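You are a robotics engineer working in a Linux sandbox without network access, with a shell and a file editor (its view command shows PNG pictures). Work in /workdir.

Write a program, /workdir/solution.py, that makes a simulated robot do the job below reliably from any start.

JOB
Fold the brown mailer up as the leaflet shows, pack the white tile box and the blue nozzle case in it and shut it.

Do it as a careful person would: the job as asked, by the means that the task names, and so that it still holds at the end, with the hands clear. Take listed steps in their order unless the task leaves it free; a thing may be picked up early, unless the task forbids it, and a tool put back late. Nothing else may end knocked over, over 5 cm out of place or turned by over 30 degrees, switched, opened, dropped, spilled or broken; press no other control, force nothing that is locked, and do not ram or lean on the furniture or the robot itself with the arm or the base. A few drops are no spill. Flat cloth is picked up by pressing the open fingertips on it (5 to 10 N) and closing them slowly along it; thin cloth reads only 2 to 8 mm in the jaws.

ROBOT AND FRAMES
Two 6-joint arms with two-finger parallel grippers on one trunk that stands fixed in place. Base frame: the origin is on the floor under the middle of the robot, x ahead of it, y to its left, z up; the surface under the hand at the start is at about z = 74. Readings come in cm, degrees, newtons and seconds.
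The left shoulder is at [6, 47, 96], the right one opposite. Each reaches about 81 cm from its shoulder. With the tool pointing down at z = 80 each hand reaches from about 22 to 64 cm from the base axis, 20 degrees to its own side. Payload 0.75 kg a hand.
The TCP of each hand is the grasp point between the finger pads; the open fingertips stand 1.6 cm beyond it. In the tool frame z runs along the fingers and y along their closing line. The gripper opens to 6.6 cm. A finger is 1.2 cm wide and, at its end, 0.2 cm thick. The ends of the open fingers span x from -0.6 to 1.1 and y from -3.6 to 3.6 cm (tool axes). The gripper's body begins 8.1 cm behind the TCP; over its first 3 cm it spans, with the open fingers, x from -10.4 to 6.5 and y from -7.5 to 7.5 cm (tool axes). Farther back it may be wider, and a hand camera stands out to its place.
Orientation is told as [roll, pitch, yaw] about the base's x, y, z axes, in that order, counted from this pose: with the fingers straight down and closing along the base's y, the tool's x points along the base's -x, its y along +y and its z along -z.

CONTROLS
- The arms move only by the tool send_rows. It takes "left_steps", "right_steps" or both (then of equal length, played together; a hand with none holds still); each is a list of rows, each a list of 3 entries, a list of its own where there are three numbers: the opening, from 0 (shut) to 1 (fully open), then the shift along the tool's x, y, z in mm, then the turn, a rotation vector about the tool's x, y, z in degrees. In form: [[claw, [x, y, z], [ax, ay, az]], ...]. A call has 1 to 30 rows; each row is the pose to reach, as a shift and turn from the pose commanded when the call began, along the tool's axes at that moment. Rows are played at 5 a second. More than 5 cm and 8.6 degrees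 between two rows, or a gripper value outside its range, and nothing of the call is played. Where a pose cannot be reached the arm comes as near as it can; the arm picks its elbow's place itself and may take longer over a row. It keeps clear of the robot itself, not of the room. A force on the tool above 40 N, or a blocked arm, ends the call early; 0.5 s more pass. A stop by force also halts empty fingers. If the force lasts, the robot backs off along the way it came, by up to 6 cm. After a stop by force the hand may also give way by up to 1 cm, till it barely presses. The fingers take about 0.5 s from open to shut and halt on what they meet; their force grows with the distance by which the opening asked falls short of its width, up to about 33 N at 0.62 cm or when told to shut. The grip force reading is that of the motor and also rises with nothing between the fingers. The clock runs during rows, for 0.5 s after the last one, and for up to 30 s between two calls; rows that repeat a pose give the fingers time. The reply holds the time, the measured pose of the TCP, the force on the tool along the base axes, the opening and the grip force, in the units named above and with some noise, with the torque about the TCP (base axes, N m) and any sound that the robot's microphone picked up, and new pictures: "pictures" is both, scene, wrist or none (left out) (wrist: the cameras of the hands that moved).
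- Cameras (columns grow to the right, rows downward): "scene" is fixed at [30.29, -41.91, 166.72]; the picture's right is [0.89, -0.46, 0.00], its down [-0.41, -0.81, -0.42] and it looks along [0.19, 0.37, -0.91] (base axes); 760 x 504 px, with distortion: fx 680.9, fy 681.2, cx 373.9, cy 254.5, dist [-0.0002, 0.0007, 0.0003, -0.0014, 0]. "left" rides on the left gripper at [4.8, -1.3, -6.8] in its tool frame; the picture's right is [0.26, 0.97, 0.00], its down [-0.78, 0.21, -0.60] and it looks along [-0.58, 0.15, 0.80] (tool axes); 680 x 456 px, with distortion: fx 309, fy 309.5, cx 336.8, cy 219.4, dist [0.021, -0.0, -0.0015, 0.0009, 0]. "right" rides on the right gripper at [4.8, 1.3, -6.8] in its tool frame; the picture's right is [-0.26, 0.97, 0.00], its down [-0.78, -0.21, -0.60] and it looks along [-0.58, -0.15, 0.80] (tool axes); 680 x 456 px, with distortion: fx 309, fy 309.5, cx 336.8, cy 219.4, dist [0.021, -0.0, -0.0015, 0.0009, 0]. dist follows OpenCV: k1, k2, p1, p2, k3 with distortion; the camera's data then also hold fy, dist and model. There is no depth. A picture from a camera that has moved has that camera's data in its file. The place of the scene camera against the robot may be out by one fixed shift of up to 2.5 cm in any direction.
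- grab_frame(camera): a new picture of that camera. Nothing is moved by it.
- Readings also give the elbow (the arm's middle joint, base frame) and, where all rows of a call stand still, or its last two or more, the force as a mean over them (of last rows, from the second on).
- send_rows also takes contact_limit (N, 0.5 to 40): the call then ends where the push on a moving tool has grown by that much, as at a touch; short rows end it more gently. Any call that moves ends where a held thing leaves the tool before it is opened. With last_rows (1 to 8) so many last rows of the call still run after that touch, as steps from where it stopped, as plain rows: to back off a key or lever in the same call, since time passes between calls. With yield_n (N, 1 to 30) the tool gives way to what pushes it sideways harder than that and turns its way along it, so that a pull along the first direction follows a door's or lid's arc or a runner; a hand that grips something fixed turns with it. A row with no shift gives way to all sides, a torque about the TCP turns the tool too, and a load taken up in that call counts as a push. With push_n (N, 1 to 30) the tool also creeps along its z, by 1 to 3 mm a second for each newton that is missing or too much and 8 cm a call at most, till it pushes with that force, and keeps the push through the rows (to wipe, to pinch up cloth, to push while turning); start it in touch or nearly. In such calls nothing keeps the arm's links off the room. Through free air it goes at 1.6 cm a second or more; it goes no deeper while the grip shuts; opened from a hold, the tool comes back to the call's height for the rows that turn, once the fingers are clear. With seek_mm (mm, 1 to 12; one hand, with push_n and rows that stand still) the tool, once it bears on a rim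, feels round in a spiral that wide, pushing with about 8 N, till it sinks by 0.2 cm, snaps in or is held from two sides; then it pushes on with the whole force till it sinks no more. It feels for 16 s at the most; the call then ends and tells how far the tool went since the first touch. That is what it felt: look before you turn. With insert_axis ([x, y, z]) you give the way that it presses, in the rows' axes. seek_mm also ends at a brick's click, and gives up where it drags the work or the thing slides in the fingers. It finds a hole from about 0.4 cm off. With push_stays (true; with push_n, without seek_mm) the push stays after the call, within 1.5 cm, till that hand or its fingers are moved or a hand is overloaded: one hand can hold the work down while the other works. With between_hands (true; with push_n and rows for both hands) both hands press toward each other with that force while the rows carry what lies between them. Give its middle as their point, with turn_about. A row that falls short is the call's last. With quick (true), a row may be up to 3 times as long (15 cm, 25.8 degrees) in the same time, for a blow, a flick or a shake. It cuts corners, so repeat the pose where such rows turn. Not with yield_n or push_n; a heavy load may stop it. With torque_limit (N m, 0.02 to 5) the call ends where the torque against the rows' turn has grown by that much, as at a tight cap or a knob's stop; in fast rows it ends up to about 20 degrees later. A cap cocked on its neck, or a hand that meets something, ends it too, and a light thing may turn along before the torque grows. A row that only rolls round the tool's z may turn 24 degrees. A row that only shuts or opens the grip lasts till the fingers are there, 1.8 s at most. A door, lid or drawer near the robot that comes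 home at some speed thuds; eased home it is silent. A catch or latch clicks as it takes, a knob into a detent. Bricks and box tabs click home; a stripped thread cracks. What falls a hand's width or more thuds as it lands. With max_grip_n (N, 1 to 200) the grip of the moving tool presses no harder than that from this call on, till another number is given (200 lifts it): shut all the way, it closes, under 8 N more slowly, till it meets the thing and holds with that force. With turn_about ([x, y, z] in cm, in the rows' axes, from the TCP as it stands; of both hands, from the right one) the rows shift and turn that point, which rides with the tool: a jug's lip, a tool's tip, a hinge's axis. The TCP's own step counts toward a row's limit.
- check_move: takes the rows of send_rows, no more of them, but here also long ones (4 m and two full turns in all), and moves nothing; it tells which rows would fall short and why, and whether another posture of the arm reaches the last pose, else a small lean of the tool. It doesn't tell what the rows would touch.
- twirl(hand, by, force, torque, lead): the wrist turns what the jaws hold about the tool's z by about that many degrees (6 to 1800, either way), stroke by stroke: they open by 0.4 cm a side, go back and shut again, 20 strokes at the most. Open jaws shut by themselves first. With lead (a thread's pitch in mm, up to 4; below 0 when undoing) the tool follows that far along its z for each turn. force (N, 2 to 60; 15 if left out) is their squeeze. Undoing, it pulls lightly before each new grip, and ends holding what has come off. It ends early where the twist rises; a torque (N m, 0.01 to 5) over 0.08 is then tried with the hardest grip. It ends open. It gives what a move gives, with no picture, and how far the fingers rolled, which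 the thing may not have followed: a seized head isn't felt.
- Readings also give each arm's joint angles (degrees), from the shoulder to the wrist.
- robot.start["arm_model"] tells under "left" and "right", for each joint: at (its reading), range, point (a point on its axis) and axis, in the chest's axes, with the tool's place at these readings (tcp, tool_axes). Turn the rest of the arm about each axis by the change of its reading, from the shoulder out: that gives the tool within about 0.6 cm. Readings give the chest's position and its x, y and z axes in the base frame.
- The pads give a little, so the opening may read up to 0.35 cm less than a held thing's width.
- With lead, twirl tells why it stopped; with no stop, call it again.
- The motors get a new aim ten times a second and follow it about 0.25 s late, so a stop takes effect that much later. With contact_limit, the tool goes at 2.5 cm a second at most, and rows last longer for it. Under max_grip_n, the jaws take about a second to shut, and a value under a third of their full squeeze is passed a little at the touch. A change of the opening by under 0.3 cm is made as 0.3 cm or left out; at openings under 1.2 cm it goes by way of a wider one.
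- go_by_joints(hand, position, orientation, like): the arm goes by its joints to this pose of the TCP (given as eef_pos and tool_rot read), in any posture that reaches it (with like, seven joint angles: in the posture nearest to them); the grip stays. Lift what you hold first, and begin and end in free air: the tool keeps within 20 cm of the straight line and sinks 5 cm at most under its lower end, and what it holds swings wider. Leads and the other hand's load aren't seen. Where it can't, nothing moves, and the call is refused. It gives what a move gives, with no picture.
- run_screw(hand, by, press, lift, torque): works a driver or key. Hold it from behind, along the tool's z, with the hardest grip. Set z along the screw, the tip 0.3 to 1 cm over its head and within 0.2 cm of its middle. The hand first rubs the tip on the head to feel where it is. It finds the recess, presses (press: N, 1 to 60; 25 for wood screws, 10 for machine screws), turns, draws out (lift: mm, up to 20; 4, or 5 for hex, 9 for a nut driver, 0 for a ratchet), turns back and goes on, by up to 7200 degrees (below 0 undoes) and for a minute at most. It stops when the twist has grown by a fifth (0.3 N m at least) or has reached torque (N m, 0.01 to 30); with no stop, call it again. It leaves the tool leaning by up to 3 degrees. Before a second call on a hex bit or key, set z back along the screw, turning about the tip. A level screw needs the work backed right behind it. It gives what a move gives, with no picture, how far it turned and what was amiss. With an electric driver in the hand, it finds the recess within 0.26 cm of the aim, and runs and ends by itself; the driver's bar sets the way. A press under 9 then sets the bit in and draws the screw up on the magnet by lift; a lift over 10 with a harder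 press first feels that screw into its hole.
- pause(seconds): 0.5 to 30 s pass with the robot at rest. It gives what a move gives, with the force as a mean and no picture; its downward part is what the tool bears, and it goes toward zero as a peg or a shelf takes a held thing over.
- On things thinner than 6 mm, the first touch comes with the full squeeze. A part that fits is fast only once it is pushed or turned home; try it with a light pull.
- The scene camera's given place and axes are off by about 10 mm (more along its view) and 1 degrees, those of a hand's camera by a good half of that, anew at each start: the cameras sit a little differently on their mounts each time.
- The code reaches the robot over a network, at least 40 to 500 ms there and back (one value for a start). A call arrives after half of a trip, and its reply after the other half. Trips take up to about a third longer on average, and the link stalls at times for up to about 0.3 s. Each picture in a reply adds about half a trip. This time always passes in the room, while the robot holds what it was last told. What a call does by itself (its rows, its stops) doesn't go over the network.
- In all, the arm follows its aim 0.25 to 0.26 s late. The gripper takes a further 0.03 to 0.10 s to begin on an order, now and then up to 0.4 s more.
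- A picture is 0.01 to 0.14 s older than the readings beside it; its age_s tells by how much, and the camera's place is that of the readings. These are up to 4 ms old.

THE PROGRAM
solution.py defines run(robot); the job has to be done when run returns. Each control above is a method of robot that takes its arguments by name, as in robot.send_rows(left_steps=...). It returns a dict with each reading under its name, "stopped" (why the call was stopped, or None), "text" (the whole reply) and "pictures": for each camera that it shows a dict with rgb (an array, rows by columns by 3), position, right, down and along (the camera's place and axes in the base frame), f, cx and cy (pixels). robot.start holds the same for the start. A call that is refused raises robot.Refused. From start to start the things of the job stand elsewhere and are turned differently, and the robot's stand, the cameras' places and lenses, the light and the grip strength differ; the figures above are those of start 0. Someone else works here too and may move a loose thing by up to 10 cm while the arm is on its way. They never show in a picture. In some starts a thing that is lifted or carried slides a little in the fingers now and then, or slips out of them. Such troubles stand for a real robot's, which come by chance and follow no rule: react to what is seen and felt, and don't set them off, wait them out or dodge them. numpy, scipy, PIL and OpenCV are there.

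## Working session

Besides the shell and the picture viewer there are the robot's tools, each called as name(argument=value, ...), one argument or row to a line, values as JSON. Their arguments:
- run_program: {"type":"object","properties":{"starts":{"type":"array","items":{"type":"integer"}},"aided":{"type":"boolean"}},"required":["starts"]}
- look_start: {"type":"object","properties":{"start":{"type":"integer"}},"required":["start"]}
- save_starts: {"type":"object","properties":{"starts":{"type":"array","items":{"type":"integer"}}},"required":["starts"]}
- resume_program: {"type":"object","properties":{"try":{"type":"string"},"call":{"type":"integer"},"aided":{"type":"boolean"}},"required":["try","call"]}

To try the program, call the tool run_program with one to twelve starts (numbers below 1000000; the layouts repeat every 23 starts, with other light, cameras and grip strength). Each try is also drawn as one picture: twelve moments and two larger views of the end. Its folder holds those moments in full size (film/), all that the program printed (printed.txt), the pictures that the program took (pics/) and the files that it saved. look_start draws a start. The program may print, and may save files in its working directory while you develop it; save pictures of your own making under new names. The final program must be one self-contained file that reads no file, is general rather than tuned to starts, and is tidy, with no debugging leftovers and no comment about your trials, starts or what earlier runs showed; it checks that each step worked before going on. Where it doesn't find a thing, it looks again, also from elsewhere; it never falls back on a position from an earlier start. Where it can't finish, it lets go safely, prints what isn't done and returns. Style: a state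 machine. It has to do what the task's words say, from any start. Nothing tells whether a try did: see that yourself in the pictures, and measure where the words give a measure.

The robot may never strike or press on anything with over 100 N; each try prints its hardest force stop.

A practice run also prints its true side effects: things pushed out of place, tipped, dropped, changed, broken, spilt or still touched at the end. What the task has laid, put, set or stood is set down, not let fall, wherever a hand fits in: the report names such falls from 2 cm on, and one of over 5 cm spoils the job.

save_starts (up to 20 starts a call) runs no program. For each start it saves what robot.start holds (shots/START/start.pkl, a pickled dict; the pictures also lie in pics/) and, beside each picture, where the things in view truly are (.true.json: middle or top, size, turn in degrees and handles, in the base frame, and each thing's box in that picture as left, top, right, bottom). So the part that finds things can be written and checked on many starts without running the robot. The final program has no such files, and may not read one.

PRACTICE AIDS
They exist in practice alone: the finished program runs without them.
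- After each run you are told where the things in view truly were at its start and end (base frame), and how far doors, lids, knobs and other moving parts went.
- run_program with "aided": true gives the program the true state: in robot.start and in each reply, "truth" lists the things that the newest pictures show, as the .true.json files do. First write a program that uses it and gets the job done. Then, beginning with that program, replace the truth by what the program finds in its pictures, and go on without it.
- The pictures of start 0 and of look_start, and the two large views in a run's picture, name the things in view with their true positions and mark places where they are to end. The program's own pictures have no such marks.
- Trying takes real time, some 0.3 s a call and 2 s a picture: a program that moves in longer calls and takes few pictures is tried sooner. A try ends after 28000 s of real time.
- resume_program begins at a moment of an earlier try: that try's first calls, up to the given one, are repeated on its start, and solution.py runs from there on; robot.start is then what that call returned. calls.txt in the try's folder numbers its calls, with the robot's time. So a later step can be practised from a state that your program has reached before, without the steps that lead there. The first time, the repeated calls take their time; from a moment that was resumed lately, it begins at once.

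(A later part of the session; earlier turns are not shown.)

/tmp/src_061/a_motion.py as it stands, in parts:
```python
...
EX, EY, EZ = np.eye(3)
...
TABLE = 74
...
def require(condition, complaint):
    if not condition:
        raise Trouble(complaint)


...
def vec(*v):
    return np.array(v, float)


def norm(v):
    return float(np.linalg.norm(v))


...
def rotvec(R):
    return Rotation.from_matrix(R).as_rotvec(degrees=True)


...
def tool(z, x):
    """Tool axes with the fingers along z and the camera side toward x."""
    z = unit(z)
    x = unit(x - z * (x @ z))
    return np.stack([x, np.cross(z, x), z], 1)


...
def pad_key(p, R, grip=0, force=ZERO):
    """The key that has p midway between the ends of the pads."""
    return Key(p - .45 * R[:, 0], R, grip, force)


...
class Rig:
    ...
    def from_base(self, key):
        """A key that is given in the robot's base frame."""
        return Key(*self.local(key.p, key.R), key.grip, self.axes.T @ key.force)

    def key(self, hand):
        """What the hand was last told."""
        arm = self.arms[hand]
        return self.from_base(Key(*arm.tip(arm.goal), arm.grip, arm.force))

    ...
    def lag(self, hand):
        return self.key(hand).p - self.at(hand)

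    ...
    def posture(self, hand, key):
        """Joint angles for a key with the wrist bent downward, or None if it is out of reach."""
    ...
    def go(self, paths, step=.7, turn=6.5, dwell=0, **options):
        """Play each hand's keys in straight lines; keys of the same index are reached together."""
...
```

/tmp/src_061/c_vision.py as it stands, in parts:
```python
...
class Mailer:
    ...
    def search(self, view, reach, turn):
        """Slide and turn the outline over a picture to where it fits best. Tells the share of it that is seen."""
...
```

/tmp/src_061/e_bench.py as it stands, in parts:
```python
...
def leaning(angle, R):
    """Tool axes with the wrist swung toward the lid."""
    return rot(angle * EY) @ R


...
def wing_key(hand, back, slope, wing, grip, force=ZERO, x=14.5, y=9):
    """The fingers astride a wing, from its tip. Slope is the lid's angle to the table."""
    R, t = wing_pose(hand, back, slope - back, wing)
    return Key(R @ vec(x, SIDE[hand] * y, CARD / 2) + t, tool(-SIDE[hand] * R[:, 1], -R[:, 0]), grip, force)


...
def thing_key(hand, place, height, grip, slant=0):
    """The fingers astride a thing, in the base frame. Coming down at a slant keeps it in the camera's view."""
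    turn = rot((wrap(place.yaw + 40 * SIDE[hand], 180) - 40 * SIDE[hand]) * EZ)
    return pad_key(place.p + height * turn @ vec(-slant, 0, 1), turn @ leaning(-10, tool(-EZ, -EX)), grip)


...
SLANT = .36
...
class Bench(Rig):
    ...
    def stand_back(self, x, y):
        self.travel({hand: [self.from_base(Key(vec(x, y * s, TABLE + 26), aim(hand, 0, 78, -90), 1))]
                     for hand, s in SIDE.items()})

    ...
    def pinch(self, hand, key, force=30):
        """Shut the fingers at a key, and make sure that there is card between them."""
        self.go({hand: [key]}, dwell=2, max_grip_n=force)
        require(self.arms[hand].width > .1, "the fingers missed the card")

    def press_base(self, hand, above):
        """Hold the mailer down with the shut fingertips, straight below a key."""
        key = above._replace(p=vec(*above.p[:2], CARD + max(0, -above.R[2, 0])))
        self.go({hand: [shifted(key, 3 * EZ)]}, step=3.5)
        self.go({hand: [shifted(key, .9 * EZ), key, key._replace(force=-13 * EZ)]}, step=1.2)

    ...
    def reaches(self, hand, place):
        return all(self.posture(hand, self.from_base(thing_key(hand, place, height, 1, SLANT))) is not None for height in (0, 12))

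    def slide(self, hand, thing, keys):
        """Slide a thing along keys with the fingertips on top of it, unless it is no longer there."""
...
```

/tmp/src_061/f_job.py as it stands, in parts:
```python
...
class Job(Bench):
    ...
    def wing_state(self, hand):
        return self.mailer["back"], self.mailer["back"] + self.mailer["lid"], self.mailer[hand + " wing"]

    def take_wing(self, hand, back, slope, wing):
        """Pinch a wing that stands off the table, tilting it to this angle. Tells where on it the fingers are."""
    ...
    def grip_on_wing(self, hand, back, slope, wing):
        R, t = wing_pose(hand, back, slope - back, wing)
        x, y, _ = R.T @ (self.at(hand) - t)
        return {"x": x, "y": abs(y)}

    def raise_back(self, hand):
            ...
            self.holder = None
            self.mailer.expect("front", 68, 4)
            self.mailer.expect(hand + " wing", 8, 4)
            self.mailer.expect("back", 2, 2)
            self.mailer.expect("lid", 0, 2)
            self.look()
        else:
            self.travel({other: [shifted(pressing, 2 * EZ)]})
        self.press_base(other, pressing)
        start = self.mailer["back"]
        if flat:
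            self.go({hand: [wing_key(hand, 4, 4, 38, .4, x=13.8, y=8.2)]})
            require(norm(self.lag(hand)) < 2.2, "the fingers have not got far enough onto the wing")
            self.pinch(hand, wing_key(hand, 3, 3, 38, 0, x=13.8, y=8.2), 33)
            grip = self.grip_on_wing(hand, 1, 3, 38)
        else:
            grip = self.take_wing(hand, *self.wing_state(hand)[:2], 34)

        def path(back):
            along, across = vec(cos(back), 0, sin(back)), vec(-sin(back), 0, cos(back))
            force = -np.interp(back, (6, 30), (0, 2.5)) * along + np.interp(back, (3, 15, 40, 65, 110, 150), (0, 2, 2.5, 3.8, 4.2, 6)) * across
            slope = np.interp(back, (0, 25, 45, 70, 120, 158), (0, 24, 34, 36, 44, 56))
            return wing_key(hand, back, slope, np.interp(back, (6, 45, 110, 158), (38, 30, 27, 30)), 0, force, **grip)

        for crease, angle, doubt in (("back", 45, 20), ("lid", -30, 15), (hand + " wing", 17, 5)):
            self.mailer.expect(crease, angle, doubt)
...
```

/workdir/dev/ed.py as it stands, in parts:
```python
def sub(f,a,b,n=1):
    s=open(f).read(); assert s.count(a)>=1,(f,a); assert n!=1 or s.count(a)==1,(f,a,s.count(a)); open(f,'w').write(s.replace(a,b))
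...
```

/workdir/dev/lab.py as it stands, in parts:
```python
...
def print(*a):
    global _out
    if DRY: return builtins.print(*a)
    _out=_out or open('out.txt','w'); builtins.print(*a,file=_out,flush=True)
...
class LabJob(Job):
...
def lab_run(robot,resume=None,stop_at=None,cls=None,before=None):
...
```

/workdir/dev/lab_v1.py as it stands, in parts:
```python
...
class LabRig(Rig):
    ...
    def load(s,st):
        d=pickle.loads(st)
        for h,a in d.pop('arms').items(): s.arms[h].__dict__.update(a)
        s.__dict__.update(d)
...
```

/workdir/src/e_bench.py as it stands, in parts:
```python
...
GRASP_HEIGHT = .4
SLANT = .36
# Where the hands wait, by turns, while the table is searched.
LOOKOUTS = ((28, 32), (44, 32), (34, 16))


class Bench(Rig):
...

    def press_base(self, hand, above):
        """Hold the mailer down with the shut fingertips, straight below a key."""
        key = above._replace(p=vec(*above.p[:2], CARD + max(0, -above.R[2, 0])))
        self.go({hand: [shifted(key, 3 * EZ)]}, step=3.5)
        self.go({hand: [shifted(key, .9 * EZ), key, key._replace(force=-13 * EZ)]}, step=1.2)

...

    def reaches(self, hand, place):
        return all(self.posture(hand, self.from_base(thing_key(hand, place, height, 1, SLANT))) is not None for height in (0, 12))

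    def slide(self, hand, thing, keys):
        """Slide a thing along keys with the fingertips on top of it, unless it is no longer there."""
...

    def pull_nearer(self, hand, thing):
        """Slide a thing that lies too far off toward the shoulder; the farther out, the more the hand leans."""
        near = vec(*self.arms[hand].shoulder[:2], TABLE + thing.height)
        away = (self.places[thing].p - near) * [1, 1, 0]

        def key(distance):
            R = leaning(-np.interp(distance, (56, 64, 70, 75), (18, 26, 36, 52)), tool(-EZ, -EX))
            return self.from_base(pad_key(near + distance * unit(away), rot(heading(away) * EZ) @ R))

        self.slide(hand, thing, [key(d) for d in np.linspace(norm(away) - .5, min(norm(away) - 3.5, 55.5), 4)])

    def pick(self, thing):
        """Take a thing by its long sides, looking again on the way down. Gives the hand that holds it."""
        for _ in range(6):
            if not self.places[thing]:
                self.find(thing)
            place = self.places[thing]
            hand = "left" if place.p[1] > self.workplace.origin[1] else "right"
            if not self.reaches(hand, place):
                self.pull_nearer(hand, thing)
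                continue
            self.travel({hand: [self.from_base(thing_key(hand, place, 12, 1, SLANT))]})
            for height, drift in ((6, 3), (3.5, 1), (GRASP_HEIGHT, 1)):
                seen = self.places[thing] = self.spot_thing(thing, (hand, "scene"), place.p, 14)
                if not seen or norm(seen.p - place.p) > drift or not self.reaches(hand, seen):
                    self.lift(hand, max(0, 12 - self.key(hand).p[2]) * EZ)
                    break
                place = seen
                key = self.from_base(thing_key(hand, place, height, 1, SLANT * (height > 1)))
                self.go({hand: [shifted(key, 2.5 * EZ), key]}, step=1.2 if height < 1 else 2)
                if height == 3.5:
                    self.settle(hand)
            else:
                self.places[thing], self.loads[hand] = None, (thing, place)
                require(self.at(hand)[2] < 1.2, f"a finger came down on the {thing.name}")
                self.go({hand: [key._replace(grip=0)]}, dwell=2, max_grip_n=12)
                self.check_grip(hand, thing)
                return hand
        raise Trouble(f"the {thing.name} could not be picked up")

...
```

run_program(
  starts=[37],
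  aided=true,
)

```text
start 37: the program ran to its end; ended at 16 s after 106 calls; force stops 0; side effects: none; picture: runs/062_start37/film.png
truly, at the start (base frame, cm): brown mailer middle [29.6, 4.8, 74.1], turned -65.0 degrees; white tile box middle [32.7, 32.1, 74.8], turned -81.0 degrees; brown mailer inside top [30.0, 5.0, 74.3], turned -65.0 degrees; blue nozzle case middle [43.1, -23.8, 74.9], turned -113.0 degrees; brown mailer right front ear middle [27.0, -7.5, 74.1], turned to -0.0 degrees (shut 90.0, open 0.0); brown mailer left outer wall middle [24.8, 15.1, 74.1], turned to -0.0 degrees (shut 90.0, open 0.0); brown mailer right outer wall middle [34.4, -5.5, 74.1], turned to -0.0 degrees (shut 90.0, open 0.0); brown mailer left wall top middle [23.4, 18.2, 74.1], turned to -0.0 degrees (shut 90.0, open 0.0); brown mailer right wall top middle [35.9, -8.6, 74.1], turned to -0.0 degrees (shut 90.0, open 0.0); brown mailer left back ear middle [32.2, 17.0, 74.1], turned to 0.0 degrees (shut 90.0, open 0.0); brown mailer left front ear middle [18.5, 10.7, 74.1], turned to -0.0 degrees (shut 90.0, open 0.0); brown mailer left inner wall middle [22.0, 21.2, 74.1], turned to -0.0 degrees (shut 90.0, open 0.0); brown mailer front wall middle [22.7, 1.5, 74.1], turned to 0.0 degrees (shut 90.0, open 0.0); brown mailer right inner wall middle [37.3, -11.6, 74.1], turned to -0.0 degrees (shut 90.0, open 0.0); brown mailer back wall middle [36.6, 8.1, 74.1], turned to -0.0 degrees (shut 90.0, open 0.0); brown mailer right back ear middle [40.7, -1.1, 74.1], turned to 0.0 degrees (shut 90.0, open 0.0)
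truly, at the end (base frame, cm): brown mailer middle [29.6, 4.8, 74.1], turned -65.0 degrees; white tile box middle [32.7, 32.1, 74.8], turned -81.0 degrees; brown mailer inside top [30.0, 5.0, 74.3], turned -65.0 degrees; blue nozzle case middle [43.1, -23.8, 74.9], turned -113.0 degrees; brown mailer left lid wing middle [39.4, 19.7, 74.1], turned to 0.0 degrees (shut 90.0, open 0.0); brown mailer left inner wall middle [22.0, 21.2, 74.1], turned to -0.0 degrees (shut 90.0, open 0.0); brown mailer left back ear middle [32.2, 17.0, 74.1], turned to 0.0 degrees (shut 90.0, open 0.0); brown mailer left wall top middle [23.4, 18.2, 74.1], turned to -0.0 degrees (shut 90.0, open 0.0); brown mailer left outer wall middle [24.8, 15.1, 74.1], turned to -0.0 degrees (shut 90.0, open 0.0); brown mailer right inner wall middle [37.3, -11.6, 74.1], turned to -0.0 degrees (shut 90.0, open 0.0); brown mailer right wall top middle [35.9, -8.6, 74.1], turned to -0.0 degrees (shut 90.0, open 0.0); brown mailer lid middle [43.4, 11.2, 74.1], turned to -0.0 degrees (shut 90.0, open 0.0); brown mailer back wall middle [36.6, 8.1, 74.1], turned to -0.0 degrees (shut 90.0, open 0.0); brown mailer right front ear middle [27.0, -7.5, 74.1], turned to -0.0 degrees (shut 90.0, open 0.0); brown mailer left front ear middle [18.5, 10.7, 74.1], turned to -0.0 degrees (shut 90.0, open 0.0); brown mailer tuck flap middle [49.9, 14.3, 74.1], turned to -0.0 degrees (shut 90.0, open 0.0)
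truly, parts that move: brown mailer right front ear turns from 90 (shut) to 0 (open) degrees: -0 at the start, -0 to -0 on the way, -0 at the end; brown mailer left outer wall turns from 90 (shut) to 0 (open) degrees: -0 at the start, -0 to -0 on the way, -0 at the end; brown mailer right outer wall turns from 90 (shut) to 0 (open) degrees: -0 at the start, -0 to -0 on the way, -0 at the end; brown mailer left wall top turns from 90 (shut) to 0 (open) degrees: -0 at the start, -0 to -0 on the way, -0 at the end; brown mailer right wall top turns from 90 (shut) to 0 (open) degrees: -0 at the start, -0 to -0 on the way, -0 at the end; brown mailer left back ear turns from 90 (shut) to 0 (open) degrees: 0 at the start, 0 to 0 on the way, 0 at the end; brown mailer left front ear turns from 90 (shut) to 0 (open) degrees: -0 at the start, -0 to -0 on the way, -0 at the end; brown mailer left inner wall turns from 90 (shut) to 0 (open) degrees: -0 at the start, -0 to -0 on the way, -0 at the end
```

```bash
cd /workdir; cut -c1-600 runs/062_start37/out.txt
```

```text
left hand would fall short: row 6, 7, 8, 9 (row 6: the arm would meet the robot's body; short by 1.4 cm and 0.0 degrees; no clear posture reaches the last pose from here)
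left lean -10 yaw -130 ['y10: 22b', 'y20: 22b', 'y28: 22b', 'y36: 22b', 'y44: 22b']
left lean -10 yaw -100 ['y10: 24b', 'y20: 24b', 'y28: 24b', 'y36: 24b', 'y44: 24b']
left hand would fall short: row 5, 6, 7, 8, 9 (row 5: the arm would meet the robot's body; short by 1.4 cm and 0.0 degrees; no clear posture reaches the last pose from here)
left lean -10 yaw -70 ['y10: 24b', 'y20: 24b', 'y28: 24b', 'y36: 24b', 'y44: 24b']
left lean -10 yaw -40 ['y10: 24b', 'y20: 24b', 'y28: 24b', 'y36: 24b', 'y44: 24b']
left lean -10 yaw -10 ['y10: 24b', 'y20: 24b', 'y28: 24b', 'y36: 24b', 'y44: 24b']
left lean -10 yaw 20 ['y10: 22b', 'y20: 24b', 'y28: 24b', 'y36: 24b', 'y44: 24b']
left lean -10 yaw 50 ['y10: 24b', 'y20: 24b', 'y28: 24b', 'y36: 24b', 'y44: 24b']
left lean 5 yaw -130 ['y10: 24b', 'y20: 24b', 'y28: 24b', 'y36: 24b', 'y44: 24b']
left lean 5 yaw -100 ['y10: 24b', 'y20: 24b', 'y28: 24b', 'y36: 24b', 'y44: 24b']
left hand would fall short: row 6, 7, 8, 9 (row 6: the arm would meet the robot's body; short by 1.8 cm and 0.0 degrees; no clear posture reaches the last pose from here)
left lean 5 yaw -70 ['y10: 22b', 'y20: 22b', 'y28: 22b', 'y36: 22b', 'y44: 22b']
left lean 5 yaw -40 ['y10: 22b', 'y20: 22b', 'y28: 22b', 'y36: 22b', 'y44: 22b']
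left lean 5 yaw -10 ['y10: 18b', 'y20: 18b', 'y28: 18b', 'y36: 18b', 'y44: 20b']
left lean 5 yaw 20 ['y10: 20b', 'y20: 20b', 'y28: 20b', 'y36: 20b', 'y44: 20b']
left lean 5 yaw 50 ['y10: 22b', 'y20: 22b', 'y28: 22b', 'y36: 22b', 'y44: 22b']
left lean 20 yaw -130 ['y10: 28b', 'y20: 28b', 'y28: 28b', 'y36: 28b', 'y44: 28b']
left lean 20 yaw -100 ['y10: 24b', 'y20: 24b', 'y28: 24b', 'y36: 24b', 'y44: 24b']
left hand would fall short: row 6, 7, 8, 9 (row 6: the arm would meet the robot's body; short by 1.8 cm and 0.0 degrees; no clear posture reaches the last pose from here)
left lean 20 yaw -70 ['y10: 22b', 'y20: 22b', 'y28: 22b', 'y36: 22b', 'y44: 22b']
left lean 20 yaw -40 ['y10: 20b', 'y20: 20b', 'y28: 20b', 'y36: 20b', 'y44: 20b']
left lean 20 yaw -10 ['y10: 18b', 'y20: 18b', 'y28: 18b', 'y36: 18b', 'y44: 18b']
left lean 20 yaw 20 ['y10: 18b', 'y20: 18b', 'y28: 18b', 'y36: 18b', 'y44: 18b']
left lean 20 yaw 50 ['y10: 20b', 'y20: 20b', 'y28: 20b', 'y36: 20b', 'y44: 20b']
```

```bash
cd /workdir; cat > solution.py <<'EOF'
import sys; sys.path.insert(0,'/workdir/dev')
from lab import *
import re
def run(robot):
    g=LabJob(robot); g.verbose=False
    g.stand_back(32,32)
    for hand in SIDE:
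        arm=g.arms[hand]; p0,R0=arm.command; s=SIDE[hand]
        def limit(keyf,xs):
            rows=[]
            for x in xs:
                k=keyf(x); p=k.p-TIP*k.R[:,2]
                rows.append([k.grip,(10*R0.T@(p-p0)).tolist(),rotvec(R0.T@k.R).tolist()])
            t=robot.check_move(**{hand+'_steps':rows})['text']
            m=re.search(r'rows? (\d+)',t) if 'short' in t else None
            return f"{xs[int(m.group(1))-1]}{'b' if 'body' in t else 'o'}" if m else 'ok'
        for yaw in (-128,-100,-80,-60,-40,-20,0,20,48):
            print(hand,'yaw',yaw,[limit(lambda x:thing_key(hand,Place(vec(x,35*s,74),yaw*s),h,1,SLANT*(h>1)),list(np.arange(30,16,-.5))) for h in (.4,3.5,6,12)])
        for lean in (15,25,35,45):
            for y in (8,25,40,52):
                R=leaning(lean,tool(-EZ,-EX))
                print(hand,'slide lean',lean,'y',y,[limit(lambda x:pad_key(vec(x,y*s,74+h),R),list(np.arange(26,12,-.5))) for h in (1.2,9.5)],
                      [x for x in (14,16,18,20,22,26,28) if all(g.posture(hand,g.from_base(pad_key(vec(x,y*s,74+h),R))) is not None for h in (1.2,9.5))])
EOF
```

```text
(no output)
```

run_program(
  starts=[37],
)

```text
start 37: the program ran to its end; ended at 22 s after 137 calls; force stops 0; side effects: none; picture: runs/063_start37/film.png
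truly, at the start (base frame, cm): brown mailer middle [29.6, 4.8, 74.1], turned -65.0 degrees; white tile box middle [32.7, 32.1, 74.8], turned -81.0 degrees; brown mailer inside top [30.0, 5.0, 74.3], turned -65.0 degrees; blue nozzle case middle [43.1, -23.8, 74.9], turned -113.0 degrees; brown mailer right front ear middle [27.0, -7.5, 74.1], turned to -0.0 degrees (shut 90.0, open 0.0); brown mailer left outer wall middle [24.8, 15.1, 74.1], turned to -0.0 degrees (shut 90.0, open 0.0); brown mailer right outer wall middle [34.4, -5.5, 74.1], turned to -0.0 degrees (shut 90.0, open 0.0); brown mailer left wall top middle [23.4, 18.2, 74.1], turned to -0.0 degrees (shut 90.0, open 0.0); brown mailer right wall top middle [35.9, -8.6, 74.1], turned to -0.0 degrees (shut 90.0, open 0.0); brown mailer left back ear middle [32.2, 17.0, 74.1], turned to 0.0 degrees (shut 90.0, open 0.0); brown mailer left front ear middle [18.5, 10.7, 74.1], turned to -0.0 degrees (shut 90.0, open 0.0); brown mailer left inner wall middle [22.0, 21.2, 74.1], turned to -0.0 degrees (shut 90.0, open 0.0); brown mailer front wall middle [22.7, 1.5, 74.1], turned to 0.0 degrees (shut 90.0, open 0.0); brown mailer right inner wall middle [37.3, -11.6, 74.1], turned to -0.0 degrees (shut 90.0, open 0.0); brown mailer back wall middle [36.6, 8.1, 74.1], turned to -0.0 degrees (shut 90.0, open 0.0); brown mailer right back ear middle [40.7, -1.1, 74.1], turned to 0.0 degrees (shut 90.0, open 0.0)
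truly, at the end (base frame, cm): brown mailer middle [29.6, 4.8, 74.1], turned -65.0 degrees; white tile box middle [32.7, 32.1, 74.8], turned -81.0 degrees; brown mailer inside top [30.0, 5.0, 74.3], turned -65.0 degrees; blue nozzle case middle [43.1, -23.8, 74.9], turned -113.0 degrees; brown mailer left lid wing middle [39.4, 19.7, 74.1], turned to 0.0 degrees (shut 90.0, open 0.0); brown mailer left inner wall middle [22.0, 21.2, 74.1], turned to -0.0 degrees (shut 90.0, open 0.0); brown mailer left back ear middle [32.2, 17.0, 74.1], turned to 0.0 degrees (shut 90.0, open 0.0); brown mailer left wall top middle [23.4, 18.2, 74.1], turned to -0.0 degrees (shut 90.0, open 0.0); brown mailer left outer wall middle [24.8, 15.1, 74.1], turned to -0.0 degrees (shut 90.0, open 0.0); brown mailer right inner wall middle [37.3, -11.6, 74.1], turned to -0.0 degrees (shut 90.0, open 0.0); brown mailer right wall top middle [35.9, -8.6, 74.1], turned to -0.0 degrees (shut 90.0, open 0.0); brown mailer lid middle [43.4, 11.2, 74.1], turned to -0.0 degrees (shut 90.0, open 0.0); brown mailer back wall middle [36.6, 8.1, 74.1], turned to -0.0 degrees (shut 90.0, open 0.0); brown mailer right front ear middle [27.0, -7.5, 74.1], turned to -0.0 degrees (shut 90.0, open 0.0); brown mailer left front ear middle [18.5, 10.7, 74.1], turned to -0.0 degrees (shut 90.0, open 0.0); brown mailer tuck flap middle [49.9, 14.3, 74.1], turned to -0.0 degrees (shut 90.0, open 0.0)
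truly, parts that move: brown mailer right front ear turns from 90 (shut) to 0 (open) degrees: -0 at the start, -0 to -0 on the way, -0 at the end; brown mailer left outer wall turns from 90 (shut) to 0 (open) degrees: -0 at the start, -0 to -0 on the way, -0 at the end; brown mailer right outer wall turns from 90 (shut) to 0 (open) degrees: -0 at the start, -0 to -0 on the way, -0 at the end; brown mailer left wall top turns from 90 (shut) to 0 (open) degrees: -0 at the start, -0 to -0 on the way, -0 at the end; brown mailer right wall top turns from 90 (shut) to 0 (open) degrees: -0 at the start, -0 to -0 on the way, -0 at the end; brown mailer left back ear turns from 90 (shut) to 0 (open) degrees: 0 at the start, 0 to 0 on the way, 0 at the end; brown mailer left front ear turns from 90 (shut) to 0 (open) degrees: -0 at the start, -0 to -0 on the way, -0 at the end; brown mailer left inner wall turns from 90 (shut) to 0 (open) degrees: -0 at the start, -0 to -0 on the way, -0 at the end
```

```bash
cd /workdir; cut -c1-200 runs/063_start37/out.txt; grep -n 'Thing\|Place' src/c_vision.py | head
```

```text
left yaw -128 ['23.0b', '21.5b', '20.0b', 'ok']
left yaw -100 ['24.0b', '22.5b', '21.5b', '18.0b']
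left yaw -80 ['24.5b', '23.5b', '22.5b', '19.0b']
left yaw -60 ['25.0b', '24.5b', '23.0b', '17.0b']
left yaw -40 ['24.0b', '24.5b', '23.0b', '17.0b']
left yaw -20 ['24.5b', '23.0b', '22.5b', '18.5b']
left yaw 0 ['24.5b', '21.5b', '21.0b', '19.0b']
left yaw 20 ['24.0b', '23.0b', '22.5b', 'ok']
left yaw 48 ['24.5b', '24.5b', '23.0b', 'ok']
left slide lean 15 y 8 ['17.5b', '15.5b'] [14, 16, 18, 20, 22, 26, 28]
left slide lean 15 y 25 ['17.5b', '16.0b'] [14, 16, 18, 20, 22, 26, 28]
left slide lean 15 y 40 ['17.5b', '16.5b'] [14, 16, 18, 20, 22, 26, 28]
left slide lean 15 y 52 ['19.5b', '16.5b'] [14, 16, 18, 20, 22, 26, 28]
left slide lean 25 y 8 ['17.0b', '16.0b'] [14, 16, 18, 20, 22, 26, 28]
left slide lean 25 y 25 ['17.0b', '16.5b'] [14, 16, 18, 20, 22, 26, 28]
left slide lean 25 y 40 ['17.0b', '16.5b'] [14, 16, 18, 20, 22, 26, 28]
left slide lean 25 y 52 ['17.5b', '16.5b'] [14, 16, 18, 20, 22, 26, 28]
left slide lean 35 y 8 ['16.5b', '16.5b'] [14, 16, 18, 20, 22, 26, 28]
left slide lean 35 y 25 ['16.5b', '16.5b'] [14, 16, 18, 20, 22, 26, 28]
left slide lean 35 y 40 ['16.5b', '16.5b'] [14, 16, 18, 20, 22, 26, 28]
left slide lean 35 y 52 ['16.5b', '16.5b'] [14, 16, 18, 20, 22, 26, 28]
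left slide lean 45 y 8 ['16.5b', '16.5b'] [14, 16, 18, 20, 22, 26, 28]
left slide lean 45 y 25 ['16.5b', '16.5b'] [14, 16, 18, 20, 22, 26, 28]
left slide lean 45 y 40 ['16.5b', '16.5b'] [14, 16, 18, 20, 22, 26, 28]
left slide lean 45 y 52 ['16.5b', '16.5b'] [14, 16, 18, 20, 22, 26, 28]
right yaw -128 ['23.0b', '22.0b', '20.0b', 'ok']
right yaw -100 ['24.5b', '22.5b', '21.5b', '18.5b']
right yaw -80 ['25.0b', '23.5b', '22.5b', '19.5b']
right yaw -60 ['25.0b', '24.5b', '23.5b', '17.5b']
right yaw -40 ['24.0b', '24.5b', '23.0b', '18.0b']
right yaw -20 ['24.5b', '23.5b', '22.5b', '18.5b']
right yaw 0 ['25.0b', '21.5b', '21.0b', '19.0b']
right yaw 20 ['24.0b', '23.5b', '22.5b', 'ok']
right yaw 48 ['24.5b', '24.5b', '23.5b', 'ok']
right slide lean 15 y 8 ['17.5b', '16.0b'] [14, 16, 18, 20, 22, 26, 28]
right slide lean 15 y 25 ['17.5b', '17.0b'] [14, 16, 18, 20, 22, 26, 28]
right slide lean 15 y 40 ['17.5b', '17.0b'] [14, 16, 18, 20, 22, 26, 28]
right slide lean 15 y 52 ['19.5b', '17.5b'] [14, 16, 18, 20, 22, 26, 28]
right slide lean 25 y 8 ['17.0b', '16.5b'] [14, 16, 18, 20, 22, 26, 28]
right slide lean 25 y 25 ['17.0b', '17.0b'] [14, 16, 18, 20, 22, 26, 28]
right slide lean 25 y 40 ['17.0b', '17.0b'] [14, 16, 18, 20, 22, 26, 28]
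right slide lean 25 y 52 ['17.5b', '17.0b'] [14, 16, 18, 20, 22, 26, 28]
right slide lean 35 y 8 ['17.0b', '16.5b'] [14, 16, 18, 20, 22, 26, 28]
right slide lean 35 y 25 ['16.5b', '17.0b'] [14, 16, 18, 20, 22, 26, 28]
right slide lean 35 y 40 ['16.5b', '17.0b'] [14, 16, 18, 20, 22, 26, 28]
right slide lean 35 y 52 ['16.5b', '17.0b'] [14, 16, 18, 20, 22, 26, 28]
right slide lean 45 y 8 ['16.5b', '17.0b'] [14, 16, 18, 20, 22, 26, 28]
right slide lean 45 y 25 ['16.5b', '17.0b'] [14, 16, 18, 20, 22, 26, 28]
right slide lean 45 y 40 ['16.5b', '17.0b'] [14, 16, 18, 20, 22, 26, 28]
right slide lean 45 y 52 ['16.0b', '17.0b'] [14, 16, 18, 20, 22, 26, 28]
```

```bash
cd /workdir; cat dev/ed.py; python3 - <<'EOF'
import sys; sys.path.insert(0,'/workdir/dev')
from ed import *
sub(E,'''SLANT = .36
''','''SLANT = .36
# A hand that takes a thing any nearer than this would meet the robot's trunk.
NEAREST_X = 26.5
''')
sub(E,'''    def reaches(self, hand, place):
        return all(self.posture(hand, self.from_base(thing_key(hand, place, height, 1, SLANT))) is not None for height in (0, 12))
''','''    def reaches(self, hand, place):
        keys = (self.from_base(thing_key(hand, place, height, 1, SLANT)) for height in (0, 12))
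        return place.p[0] > NEAREST_X and all(self.posture(hand, key) is not None for key in keys)
''')
sub(E,'''    def pull_nearer(self, hand, thing):''','''    def pull_away(self, hand, thing):
        """Slide a thing that lies too near the trunk out onto the table."""
        x, y, _ = self.places[thing].p
        R = leaning(25, tool(-EZ, -EX))
        self.slide(hand, thing, [self.from_base(pad_key(vec(x, y, TABLE + thing.height), R))
                                 for x in np.linspace(max(x, 18.5), NEAREST_X + 3, 4)])

    def pull_nearer(self, hand, thing):''')
sub(E,'''                self.pull_nearer(hand, thing)
                continue''','''                pull = self.pull_nearer if place.p[0] > NEAREST_X else self.pull_away
                pull(hand, thing)
                continue''')
sub(E,'''    def press_base(self, hand, above):''','''    def press_base(self, hand, above, force=13):''')
sub(E,'''key._replace(force=-13 * EZ)]}, step=1.2)''','''key._replace(force=-force * EZ)]}, step=1.2)''')
sub(F,'''        self.press_base(other, pressing)
        start = self.mailer["back"]
        if flat:
            self.go({hand: [wing_key(hand, 4, 4, 38, .4, x=13.8, y=8.2)]})
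            require(norm(self.lag(hand)) < 2.2, "the fingers have not got far enough onto the wing")
            self.pinch(hand, wing_key(hand, 3, 3, 38, 0, x=13.8, y=8.2), 33)
            grip = self.grip_on_wing(hand, 1, 3, 38)
        else:
            grip = self.take_wing(hand, *self.wing_state(hand)[:2], 34)
''','''        # The pinch jerks the blank, so the other hand bears down hard only after it.
        self.press_base(other, pressing, 6)
        start = self.mailer["back"]
        if flat:
            self.go({hand: [wing_key(hand, 4, 4, 38, .4, x=13.8, y=8.2)]})
            self.pinch(hand, wing_key(hand, 3, 3, 38, 0, x=13.8, y=8.2), 33)
            grip = self.grip_on_wing(hand, 1, 3, 38)
        else:
            grip = self.take_wing(hand, *self.wing_state(hand)[:2], 34)
        require(grip["y"] < 10.2, "the fingers have not got far enough onto the wing")
        self.go({other: [self.key(other)._replace(force=-13 * EZ)]})
''')
EOF
ls runs/061_start31/ck* runs/061_start42/ck* runs/061_start27/ck* runs/061_start36/ck* | grep BACK; ls runs/061_start37/ck* | grep 'CLEAR\|TILES'
cat > solution.py <<'EOF'
import sys; sys.path.insert(0,'/workdir/dev')
from lab import *
def run(robot): lab_run(robot,resume=('061_start31',CALL),stop_at='RIGHT_EARS')
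EOF
grep -h 'far enough' runs/0[45]*/out.txt | grep TROUBLE | wc -l; grep -l 'far enough' runs/0[45]*/out.txt
```

```text
def sub(f,a,b,n=1):
    s=open(f).read(); assert s.count(a)>=1,(f,a); assert n!=1 or s.count(a)==1,(f,a,s.count(a)); open(f,'w').write(s.replace(a,b))
def between(f,a,b,new):
    s=open(f).read(); i=s.index(a); j=s.index(b,i+1); open(f,'w').write(s[:i]+new+s[j:])
A,B,C,D,E,F=('/workdir/src/'+x for x in('a_motion.py','b_mailer.py','c_vision.py','d_cameras.py','e_bench.py','f_job.py'))
runs/061_start27/ck_121_BACK.pkl
runs/061_start27/ck_140_BACK.pkl
runs/061_start31/ck_137_BACK.pkl
runs/061_start31/ck_157_BACK.pkl
runs/061_start36/ck_142_BACK.pkl
runs/061_start36/ck_161_BACK.pkl
runs/061_start42/ck_130_BACK.pkl
runs/061_start42/ck_150_BACK.pkl
runs/061_start37/ck_310_PACK_TILES.pkl
runs/061_start37/ck_328_PACK_TILES.pkl
runs/061_start37/ck_33_CLEAR.pkl
runs/061_start37/ck_346_PACK_TILES.pkl
runs/061_start37/ck_364_PACK_TILES.pkl
runs/061_start37/ck_380_PACK_TILES.pkl
runs/061_start37/ck_58_CLEAR.pkl
4
runs/058_start15/out.txt
```

```bash
cd /workdir; awk '/^== BACK/{f=1} /^== RIGHT_EARS/{f=0} f' runs/058_start15/out.txt | grep 'raise_back:34[0-9]\|TROUB' | cut -c1-150 | head -14
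cat >> dev/lab.py <<'EOF'
def auto_resume(robot,*cands,**k):
    """pick the checkpoint whose pose matches robot.start"""
    def d(c):
        g=pickle.load(open(glob.glob(f'/workdir/runs/{c[0]}/ck_{c[1]}_*.pkl')[0],'rb'))
        return sum(norm(np.array(g.last[h+'_eef_pos'])-robot.start[h+'_eef_pos']) for h in SIDE)+abs(g.last['time']-robot.start['time'])/10
    lab_run(robot,resume=min(cands,key=d),**k)
EOF
cat > solution.py <<'EOF'
import sys; sys.path.insert(0,'/workdir/dev')
from lab import *
def run(robot):
    if robot.start['time']>400: auto_resume(robot,('061_start37',310),stop_at='PACK_NOZZLES')
    else: auto_resume(robot,('061_start31',137),('061_start42',130),('061_start27',121),('061_start36',142),stop_at='RIGHT_EARS')
EOF
```

```text
 #151 252s press_base:148<raise_back:340 |r[-2.9  1.6  3.1] d[-0.2  0.1 -0.2] F[0 1 4] w0.0 |err[0.6 0.2] 0 lW=3 F=67
 #152 254s press_base:149<raise_back:340 |r[-2.8  1.4  0.3] d[-0.1 -0.1  0.1] F[-1 -3 20] w0.0 |err[0.5 0.1] 0 lW=3 F=67
 #153 256s raise_back:343 |l[16.1 10.7  1.2] d[ 2.3  2.7 -0. ] F[ 4  6 11] w2.54 |err[0.5 0.1] 0 B=2 lW=6 F=67
 #154 257s pinch:142<raise_back:344 |l[15.9 10.2  1.3] d[2.2 2.3 0.1] F[6 3 8] w0.5 |err[0.6 0.2] 1 lW=23 F=67
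TROUBLE the fingers have not got far enough onto the wing at ['<lambda>:57', 'raise_back:345', 'require:25']
 #176 300s press_base:148<raise_back:340 |r[-2.5  1.2  3.2] d[ 0.2 -0.3 -0.1] F[0 2 5] w0.0 |err[0.6 0.1] 0 lW=8 F=71
 #177 302s press_base:149<raise_back:340 |r[-2.5  1.3  0.3] d[ 0.2 -0.2  0.1] F[-3 -3 18] w0.0 |err[0.6 0.1] 0 lW=8 F=71
 #178 304s raise_back:343 |l[15.8 10.6  1.2] d[ 2.1  2.6 -0. ] F[ 7  6 10] w2.54 |err[0.6 0.1] 0 lW=10 F=71
 #179 305s pinch:142<raise_back:344 |l[15.6  9.9  1.6] d[1.8 1.9 0.4] F[-4  7 14] w0.32 |err[0.6 0.2] 0 lW=30 F=71
TROUBLE the fingers have not got far enough onto the wing at ['<lambda>:57', 'raise_back:345', 'require:25']
 #204 352s press_base:148<raise_back:340 |r[-2.6  1.4  3.1] d[ 0.1 -0.1 -0.2] F[1 1 4] w0.0 |err[0.6 0. ] 0 lW=14 F=73
 #205 353s press_base:149<raise_back:340 |r[-2.7  1.2  0.3] d[ 0.  -0.3  0.1] F[-2 -3 22] w0.0 |err[0.6 0. ] 0 lW=14 F=73
 #206 355s raise_back:343 |l[15.7 10.   1.2] d[ 1.9  2.  -0. ] F[13 -1 -2] w2.6 |err[0.6 0. ] 0 lW=14 F=73
 #207 356s pinch:142<raise_back:344 |l[15.4  9.4  1.7] d[1.6 1.4 0.5] F[11 -2  1] w0.19 |err[0.6 0. ] 0 lW=37 F=73
```

resume_program(
  try="061_start31",
  call=137,
  aided=true,
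)

```text
start 31: the program ran to its end; ended at 255 s after 29 calls; force stops 0; side effects: none; picture: runs/064_start31/film.png
truly, at the start (base frame, cm): brown mailer middle [28.1, -3.3, 74.1], turned -73.0 degrees; white tile box middle [47.5, 22.8, 74.8], turned -72.0 degrees; brown mailer inside top [28.5, -3.2, 74.3], turned -73.0 degrees; blue nozzle case middle [39.6, -25.8, 74.9], turned -125.0 degrees; brown mailer left lid wing middle [39.9, 10.1, 74.1], turned to 0.0 degrees (shut 90.0, open 0.0); brown mailer left back ear middle [32.4, 8.4, 74.1], turned to 0.0 degrees (shut 90.0, open 0.0); brown mailer lid middle [42.7, 1.1, 74.1], turned to -0.0 degrees (shut 90.0, open 0.0); brown mailer tuck flap middle [49.5, 3.2, 74.1], turned to -0.0 degrees (shut 90.0, open 0.0); brown mailer back wall middle [35.5, -1.1, 74.1], turned to -0.0 degrees (shut 90.0, open 0.0); brown mailer left wall top middle [23.8, 10.8, 74.1], turned to -0.0 degrees (shut 90.0, open 0.0); brown mailer left outer wall middle [24.8, 7.6, 74.1], turned to -0.0 degrees (shut 90.0, open 0.0); brown mailer left inner wall middle [22.8, 14.0, 74.1], turned to -0.0 degrees (shut 90.0, open 0.0); brown mailer right inner wall middle [33.3, -20.6, 74.1], turned to -0.0 degrees (shut 90.0, open 0.0); brown mailer right wall top middle [32.4, -17.5, 74.1], turned to -0.0 degrees (shut 90.0, open 0.0); brown mailer right outer wall middle [31.4, -14.3, 74.1], turned to -0.0 degrees (shut 90.0, open 0.0); brown mailer right back ear middle [38.2, -10.7, 74.1], turned to 0.0 degrees (shut 90.0, open 0.0)
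truly, at the end (base frame, cm): brown mailer middle [36.8, -1.2, 74.1], turned -90.0 degrees; white tile box middle [52.6, 32.0, 74.8], turned -25.0 degrees; brown mailer inside top [37.2, -1.2, 74.3], turned -90.0 degrees; blue nozzle case middle [52.2, -32.3, 74.9], turned -155.0 degrees; brown mailer left lid wing middle [47.2, 8.2, 82.3], turned to 17.6 degrees (shut 90.0, open 0.0); brown mailer right lid wing middle [47.6, -10.5, 81.8], turned to 1.3 degrees (shut 90.0, open 0.0); brown mailer right back ear middle [42.8, -11.1, 76.8], turned to -9.2 degrees (shut 90.0, open 0.0); brown mailer left back ear middle [42.7, 8.8, 76.8], turned to -9.2 degrees (shut 90.0, open 0.0); brown mailer left front ear middle [31.0, 8.8, 76.8], turned to 0.0 degrees (shut 90.0, open 0.0); brown mailer right wall top middle [36.9, -16.0, 74.2], turned to 1.1 degrees (shut 90.0, open 0.0); brown mailer left wall top middle [36.7, 13.6, 74.2], turned to 0.1 degrees (shut 90.0, open 0.0); brown mailer right front ear middle [31.1, -11.2, 76.8], turned to 0.0 degrees (shut 90.0, open 0.0); brown mailer lid middle [47.6, -1.1, 81.8], turned to -46.2 degrees (shut 90.0, open 0.0); brown mailer right inner wall middle [36.9, -19.3, 74.2], turned to 0.3 degrees (shut 90.0, open 0.0); brown mailer left inner wall middle [36.7, 16.9, 74.2], turned to 0.0 degrees (shut 90.0, open 0.0); brown mailer left outer wall middle [36.8, 10.2, 74.2], turned to 0.0 degrees (shut 90.0, open 0.0)
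truly, parts that move: brown mailer left lid wing turns from 90 (shut) to 0 (open) degrees: 0 at the start, 0 to 37.1 on the way, 17.6 at the end; brown mailer left back ear turns from 90 (shut) to 0 (open) degrees: 0 at the start, -22.3 to 0.2 on the way, -9.2 at the end; brown mailer lid turns from 90 (shut) to 0 (open) degrees: -0 at the start, -92.4 to 1.5 on the way, -46.2 at the end; brown mailer tuck flap turns from 90 (shut) to 0 (open) degrees: -0 at the start, -0 to -0 on the way, 0 at the end; brown mailer back wall turns from 90 (shut) to 0 (open) degrees: -0 at the start, -0 to 145.3 on the way, 70.5 at the end; brown mailer left wall top turns from 90 (shut) to 0 (open) degrees: -0 at the start, -0 to 0.1 on the way, 0.1 at the end; brown mailer left outer wall turns from 90 (shut) to 0 (open) degrees: -0 at the start, -0 to 0.2 on the way, 0 at the end; brown mailer left inner wall turns from 90 (shut) to 0 (open) degrees: -0 at the start, -0 to -0 on the way, 0 at the end
```

resume_program(
  try="061_start42",
  call=130,
  aided=true,
)

```text
start 42: the program ran to its end; ended at 230 s after 29 calls; force stops 0; side effects: none; picture: runs/065_start42/film.png
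truly, at the start (base frame, cm): brown mailer middle [32.6, -13.8, 74.1], turned -78.0 degrees; white tile box middle [37.3, 13.6, 74.8], turned -71.0 degrees; brown mailer inside top [33.0, -13.7, 74.3], turned -78.0 degrees; blue nozzle case middle [41.7, -43.8, 74.9], turned -69.0 degrees; brown mailer left back ear middle [38.0, -2.5, 74.1], turned to 0.0 degrees (shut 90.0, open 0.0); brown mailer left wall top middle [29.7, 0.7, 74.1], turned to -0.0 degrees (shut 90.0, open 0.0); brown mailer left inner wall middle [29.0, 3.9, 74.1], turned to -0.0 degrees (shut 90.0, open 0.0); brown mailer left outer wall middle [30.3, -2.6, 74.1], turned to -0.0 degrees (shut 90.0, open 0.0); brown mailer right inner wall middle [36.2, -31.5, 74.1], turned to -0.0 degrees (shut 90.0, open 0.0); brown mailer left lid wing middle [45.6, -1.5, 74.1], turned to 0.0 degrees (shut 90.0, open 0.0); brown mailer right wall top middle [35.6, -28.3, 74.1], turned to -0.0 degrees (shut 90.0, open 0.0); brown mailer left front ear middle [23.2, -5.5, 74.1], turned to -0.0 degrees (shut 90.0, open 0.0); brown mailer back wall middle [40.2, -12.2, 74.1], turned to -0.0 degrees (shut 90.0, open 0.0); brown mailer right outer wall middle [34.9, -24.9, 74.1], turned to -0.0 degrees (shut 90.0, open 0.0); brown mailer lid middle [47.6, -10.7, 74.1], turned to -0.0 degrees (shut 90.0, open 0.0); brown mailer right back ear middle [42.0, -22.1, 74.1], turned to 0.0 degrees (shut 90.0, open 0.0)
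truly, at the end (base frame, cm): brown mailer middle [36.1, -0.7, 74.1], turned -91.0 degrees; white tile box middle [51.8, 32.0, 74.8], turned -25.0 degrees; brown mailer inside top [36.5, -0.7, 74.3], turned -91.0 degrees; blue nozzle case middle [41.7, -43.8, 74.9], turned -69.0 degrees; brown mailer left lid wing middle [46.9, 8.3, 82.2], turned to 17.4 degrees (shut 90.0, open 0.0); brown mailer right lid wing middle [46.7, -10.4, 81.7], turned to 1.2 degrees (shut 90.0, open 0.0); brown mailer right back ear middle [41.8, -10.8, 76.7], turned to -9.7 degrees (shut 90.0, open 0.0); brown mailer left back ear middle [42.3, 9.1, 76.7], turned to -9.7 degrees (shut 90.0, open 0.0); brown mailer left front ear middle [30.5, 9.4, 76.8], turned to 0.0 degrees (shut 90.0, open 0.0); brown mailer left wall top middle [36.4, 14.1, 74.2], turned to 0.2 degrees (shut 90.0, open 0.0); brown mailer right wall top middle [35.8, -15.5, 74.2], turned to 1.2 degrees (shut 90.0, open 0.0); brown mailer left inner wall middle [36.5, 17.3, 74.2], turned to 0.0 degrees (shut 90.0, open 0.0); brown mailer right front ear middle [30.1, -10.6, 76.8], turned to 0.0 degrees (shut 90.0, open 0.0); brown mailer lid middle [47.0, -1.0, 81.7], turned to -46.6 degrees (shut 90.0, open 0.0); brown mailer right inner wall middle [35.7, -18.8, 74.3], turned to 0.5 degrees (shut 90.0, open 0.0); brown mailer left outer wall middle [36.3, 10.7, 74.2], turned to 0.0 degrees (shut 90.0, open 0.0)
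truly, parts that move: brown mailer left back ear turns from 90 (shut) to 0 (open) degrees: 0 at the start, -23.4 to 0.1 on the way, -9.7 at the end; brown mailer left wall top turns from 90 (shut) to 0 (open) degrees: -0 at the start, -0 to 0.2 on the way, 0.2 at the end; brown mailer left inner wall turns from 90 (shut) to 0 (open) degrees: -0 at the start, -0 to -0 on the way, 0 at the end; brown mailer left outer wall turns from 90 (shut) to 0 (open) degrees: -0 at the start, -0 to 0.3 on the way, 0 at the end; brown mailer right inner wall turns from 90 (shut) to 0 (open) degrees: -0 at the start, -0 to 0.5 on the way, 0.5 at the end; brown mailer left lid wing turns from 90 (shut) to 0 (open) degrees: 0 at the start, -1.8 to 36.5 on the way, 17.4 at the end; brown mailer right wall top turns from 90 (shut) to 0 (open) degrees: -0 at the start, -0 to 3.6 on the way, 1.2 at the end; brown mailer left front ear turns from 90 (shut) to 0 (open) degrees: -0 at the start, -0 to -0 on the way, 0 at the end
```

resume_program(
  try="061_start27",
  call=121,
  aided=true,
)

```text
start 27: the program ran to its end; ended at 227 s after 29 calls; force stops 0; side effects: none; picture: runs/066_start27/film.png
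truly, at the start (base frame, cm): brown mailer middle [38.1, -17.0, 74.1], turned -98.0 degrees; white tile box middle [50.1, 10.6, 74.8], turned -98.0 degrees; brown mailer inside top [38.5, -17.1, 74.3], turned -98.0 degrees; blue nozzle case middle [51.2, -37.6, 74.9], turned -77.0 degrees; brown mailer right wall top middle [35.9, -31.6, 74.1], turned to -0.0 degrees (shut 90.0, open 0.0); brown mailer left inner wall middle [40.8, 0.9, 74.1], turned to -0.0 degrees (shut 90.0, open 0.0); brown mailer right inner wall middle [35.5, -34.9, 74.1], turned to -0.0 degrees (shut 90.0, open 0.0); brown mailer left wall top middle [40.3, -2.4, 74.1], turned to -0.0 degrees (shut 90.0, open 0.0); brown mailer right outer wall middle [36.4, -28.3, 74.1], turned to -0.0 degrees (shut 90.0, open 0.0); brown mailer left front ear middle [32.2, -6.0, 74.1], turned to -0.0 degrees (shut 90.0, open 0.0); brown mailer left outer wall middle [39.8, -5.7, 74.1], turned to -0.0 degrees (shut 90.0, open 0.0); brown mailer right front ear middle [29.2, -25.8, 74.1], turned to -0.0 degrees (shut 90.0, open 0.0); brown mailer right back ear middle [44.1, -28.0, 74.1], turned to 0.0 degrees (shut 90.0, open 0.0); brown mailer left back ear middle [47.1, -8.2, 74.1], turned to 0.0 degrees (shut 90.0, open 0.0); brown mailer front wall middle [30.6, -15.9, 74.1], turned to 0.0 degrees (shut 90.0, open 0.0); brown mailer right lid wing middle [51.8, -28.6, 74.1], turned to 0.0 degrees (shut 90.0, open 0.0)
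truly, at the end (base frame, cm): brown mailer middle [36.6, -0.5, 74.1], turned -92.0 degrees; white tile box middle [54.4, 31.7, 74.8], turned -25.0 degrees; brown mailer inside top [37.0, -0.6, 74.3], turned -92.0 degrees; blue nozzle case middle [51.2, -37.6, 74.9], turned -77.0 degrees; brown mailer left lid wing middle [47.5, 8.4, 82.2], turned to 17.4 degrees (shut 90.0, open 0.0); brown mailer right lid wing middle [47.2, -10.3, 81.6], turned to 1.2 degrees (shut 90.0, open 0.0); brown mailer right back ear middle [42.2, -10.7, 76.8], turned to -6.6 degrees (shut 90.0, open 0.0); brown mailer left back ear middle [42.8, 9.3, 76.8], turned to -6.6 degrees (shut 90.0, open 0.0); brown mailer left front ear middle [31.1, 9.6, 76.8], turned to 0.0 degrees (shut 90.0, open 0.0); brown mailer right wall top middle [36.1, -15.3, 74.2], turned to 1.1 degrees (shut 90.0, open 0.0); brown mailer left wall top middle [37.0, 14.2, 74.2], turned to 0.1 degrees (shut 90.0, open 0.0); brown mailer right front ear middle [30.5, -10.4, 76.8], turned to 0.0 degrees (shut 90.0, open 0.0); brown mailer right inner wall middle [36.0, -18.6, 74.2], turned to 0.1 degrees (shut 90.0, open 0.0); brown mailer left inner wall middle [37.1, 17.5, 74.2], turned to -0.0 degrees (shut 90.0, open 0.0); brown mailer right outer wall middle [36.2, -11.9, 74.2], turned to 0.0 degrees (shut 90.0, open 0.0); brown mailer left outer wall middle [36.9, 10.8, 74.2], turned to 0.0 degrees (shut 90.0, open 0.0)
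truly, parts that move: brown mailer right wall top turns from 90 (shut) to 0 (open) degrees: -0 at the start, -0 to 3.9 on the way, 1.1 at the end; brown mailer left inner wall turns from 90 (shut) to 0 (open) degrees: -0 at the start, -0 to -0 on the way, -0 at the end; brown mailer right inner wall turns from 90 (shut) to 0 (open) degrees: -0 at the start, -0 to 0.1 on the way, 0.1 at the end; brown mailer left wall top turns from 90 (shut) to 0 (open) degrees: -0 at the start, -0 to 0.1 on the way, 0.1 at the end; brown mailer right outer wall turns from 90 (shut) to 0 (open) degrees: -0 at the start, -0 to 3.4 on the way, 0 at the end; brown mailer left front ear turns from 90 (shut) to 0 (open) degrees: -0 at the start, -0 to -0 on the way, 0 at the end; brown mailer left outer wall turns from 90 (shut) to 0 (open) degrees: -0 at the start, -0 to 0.4 on the way, 0 at the end; brown mailer right front ear turns from 90 (shut) to 0 (open) degrees: -0 at the start, -0 to 0.1 on the way, 0 at the end
```

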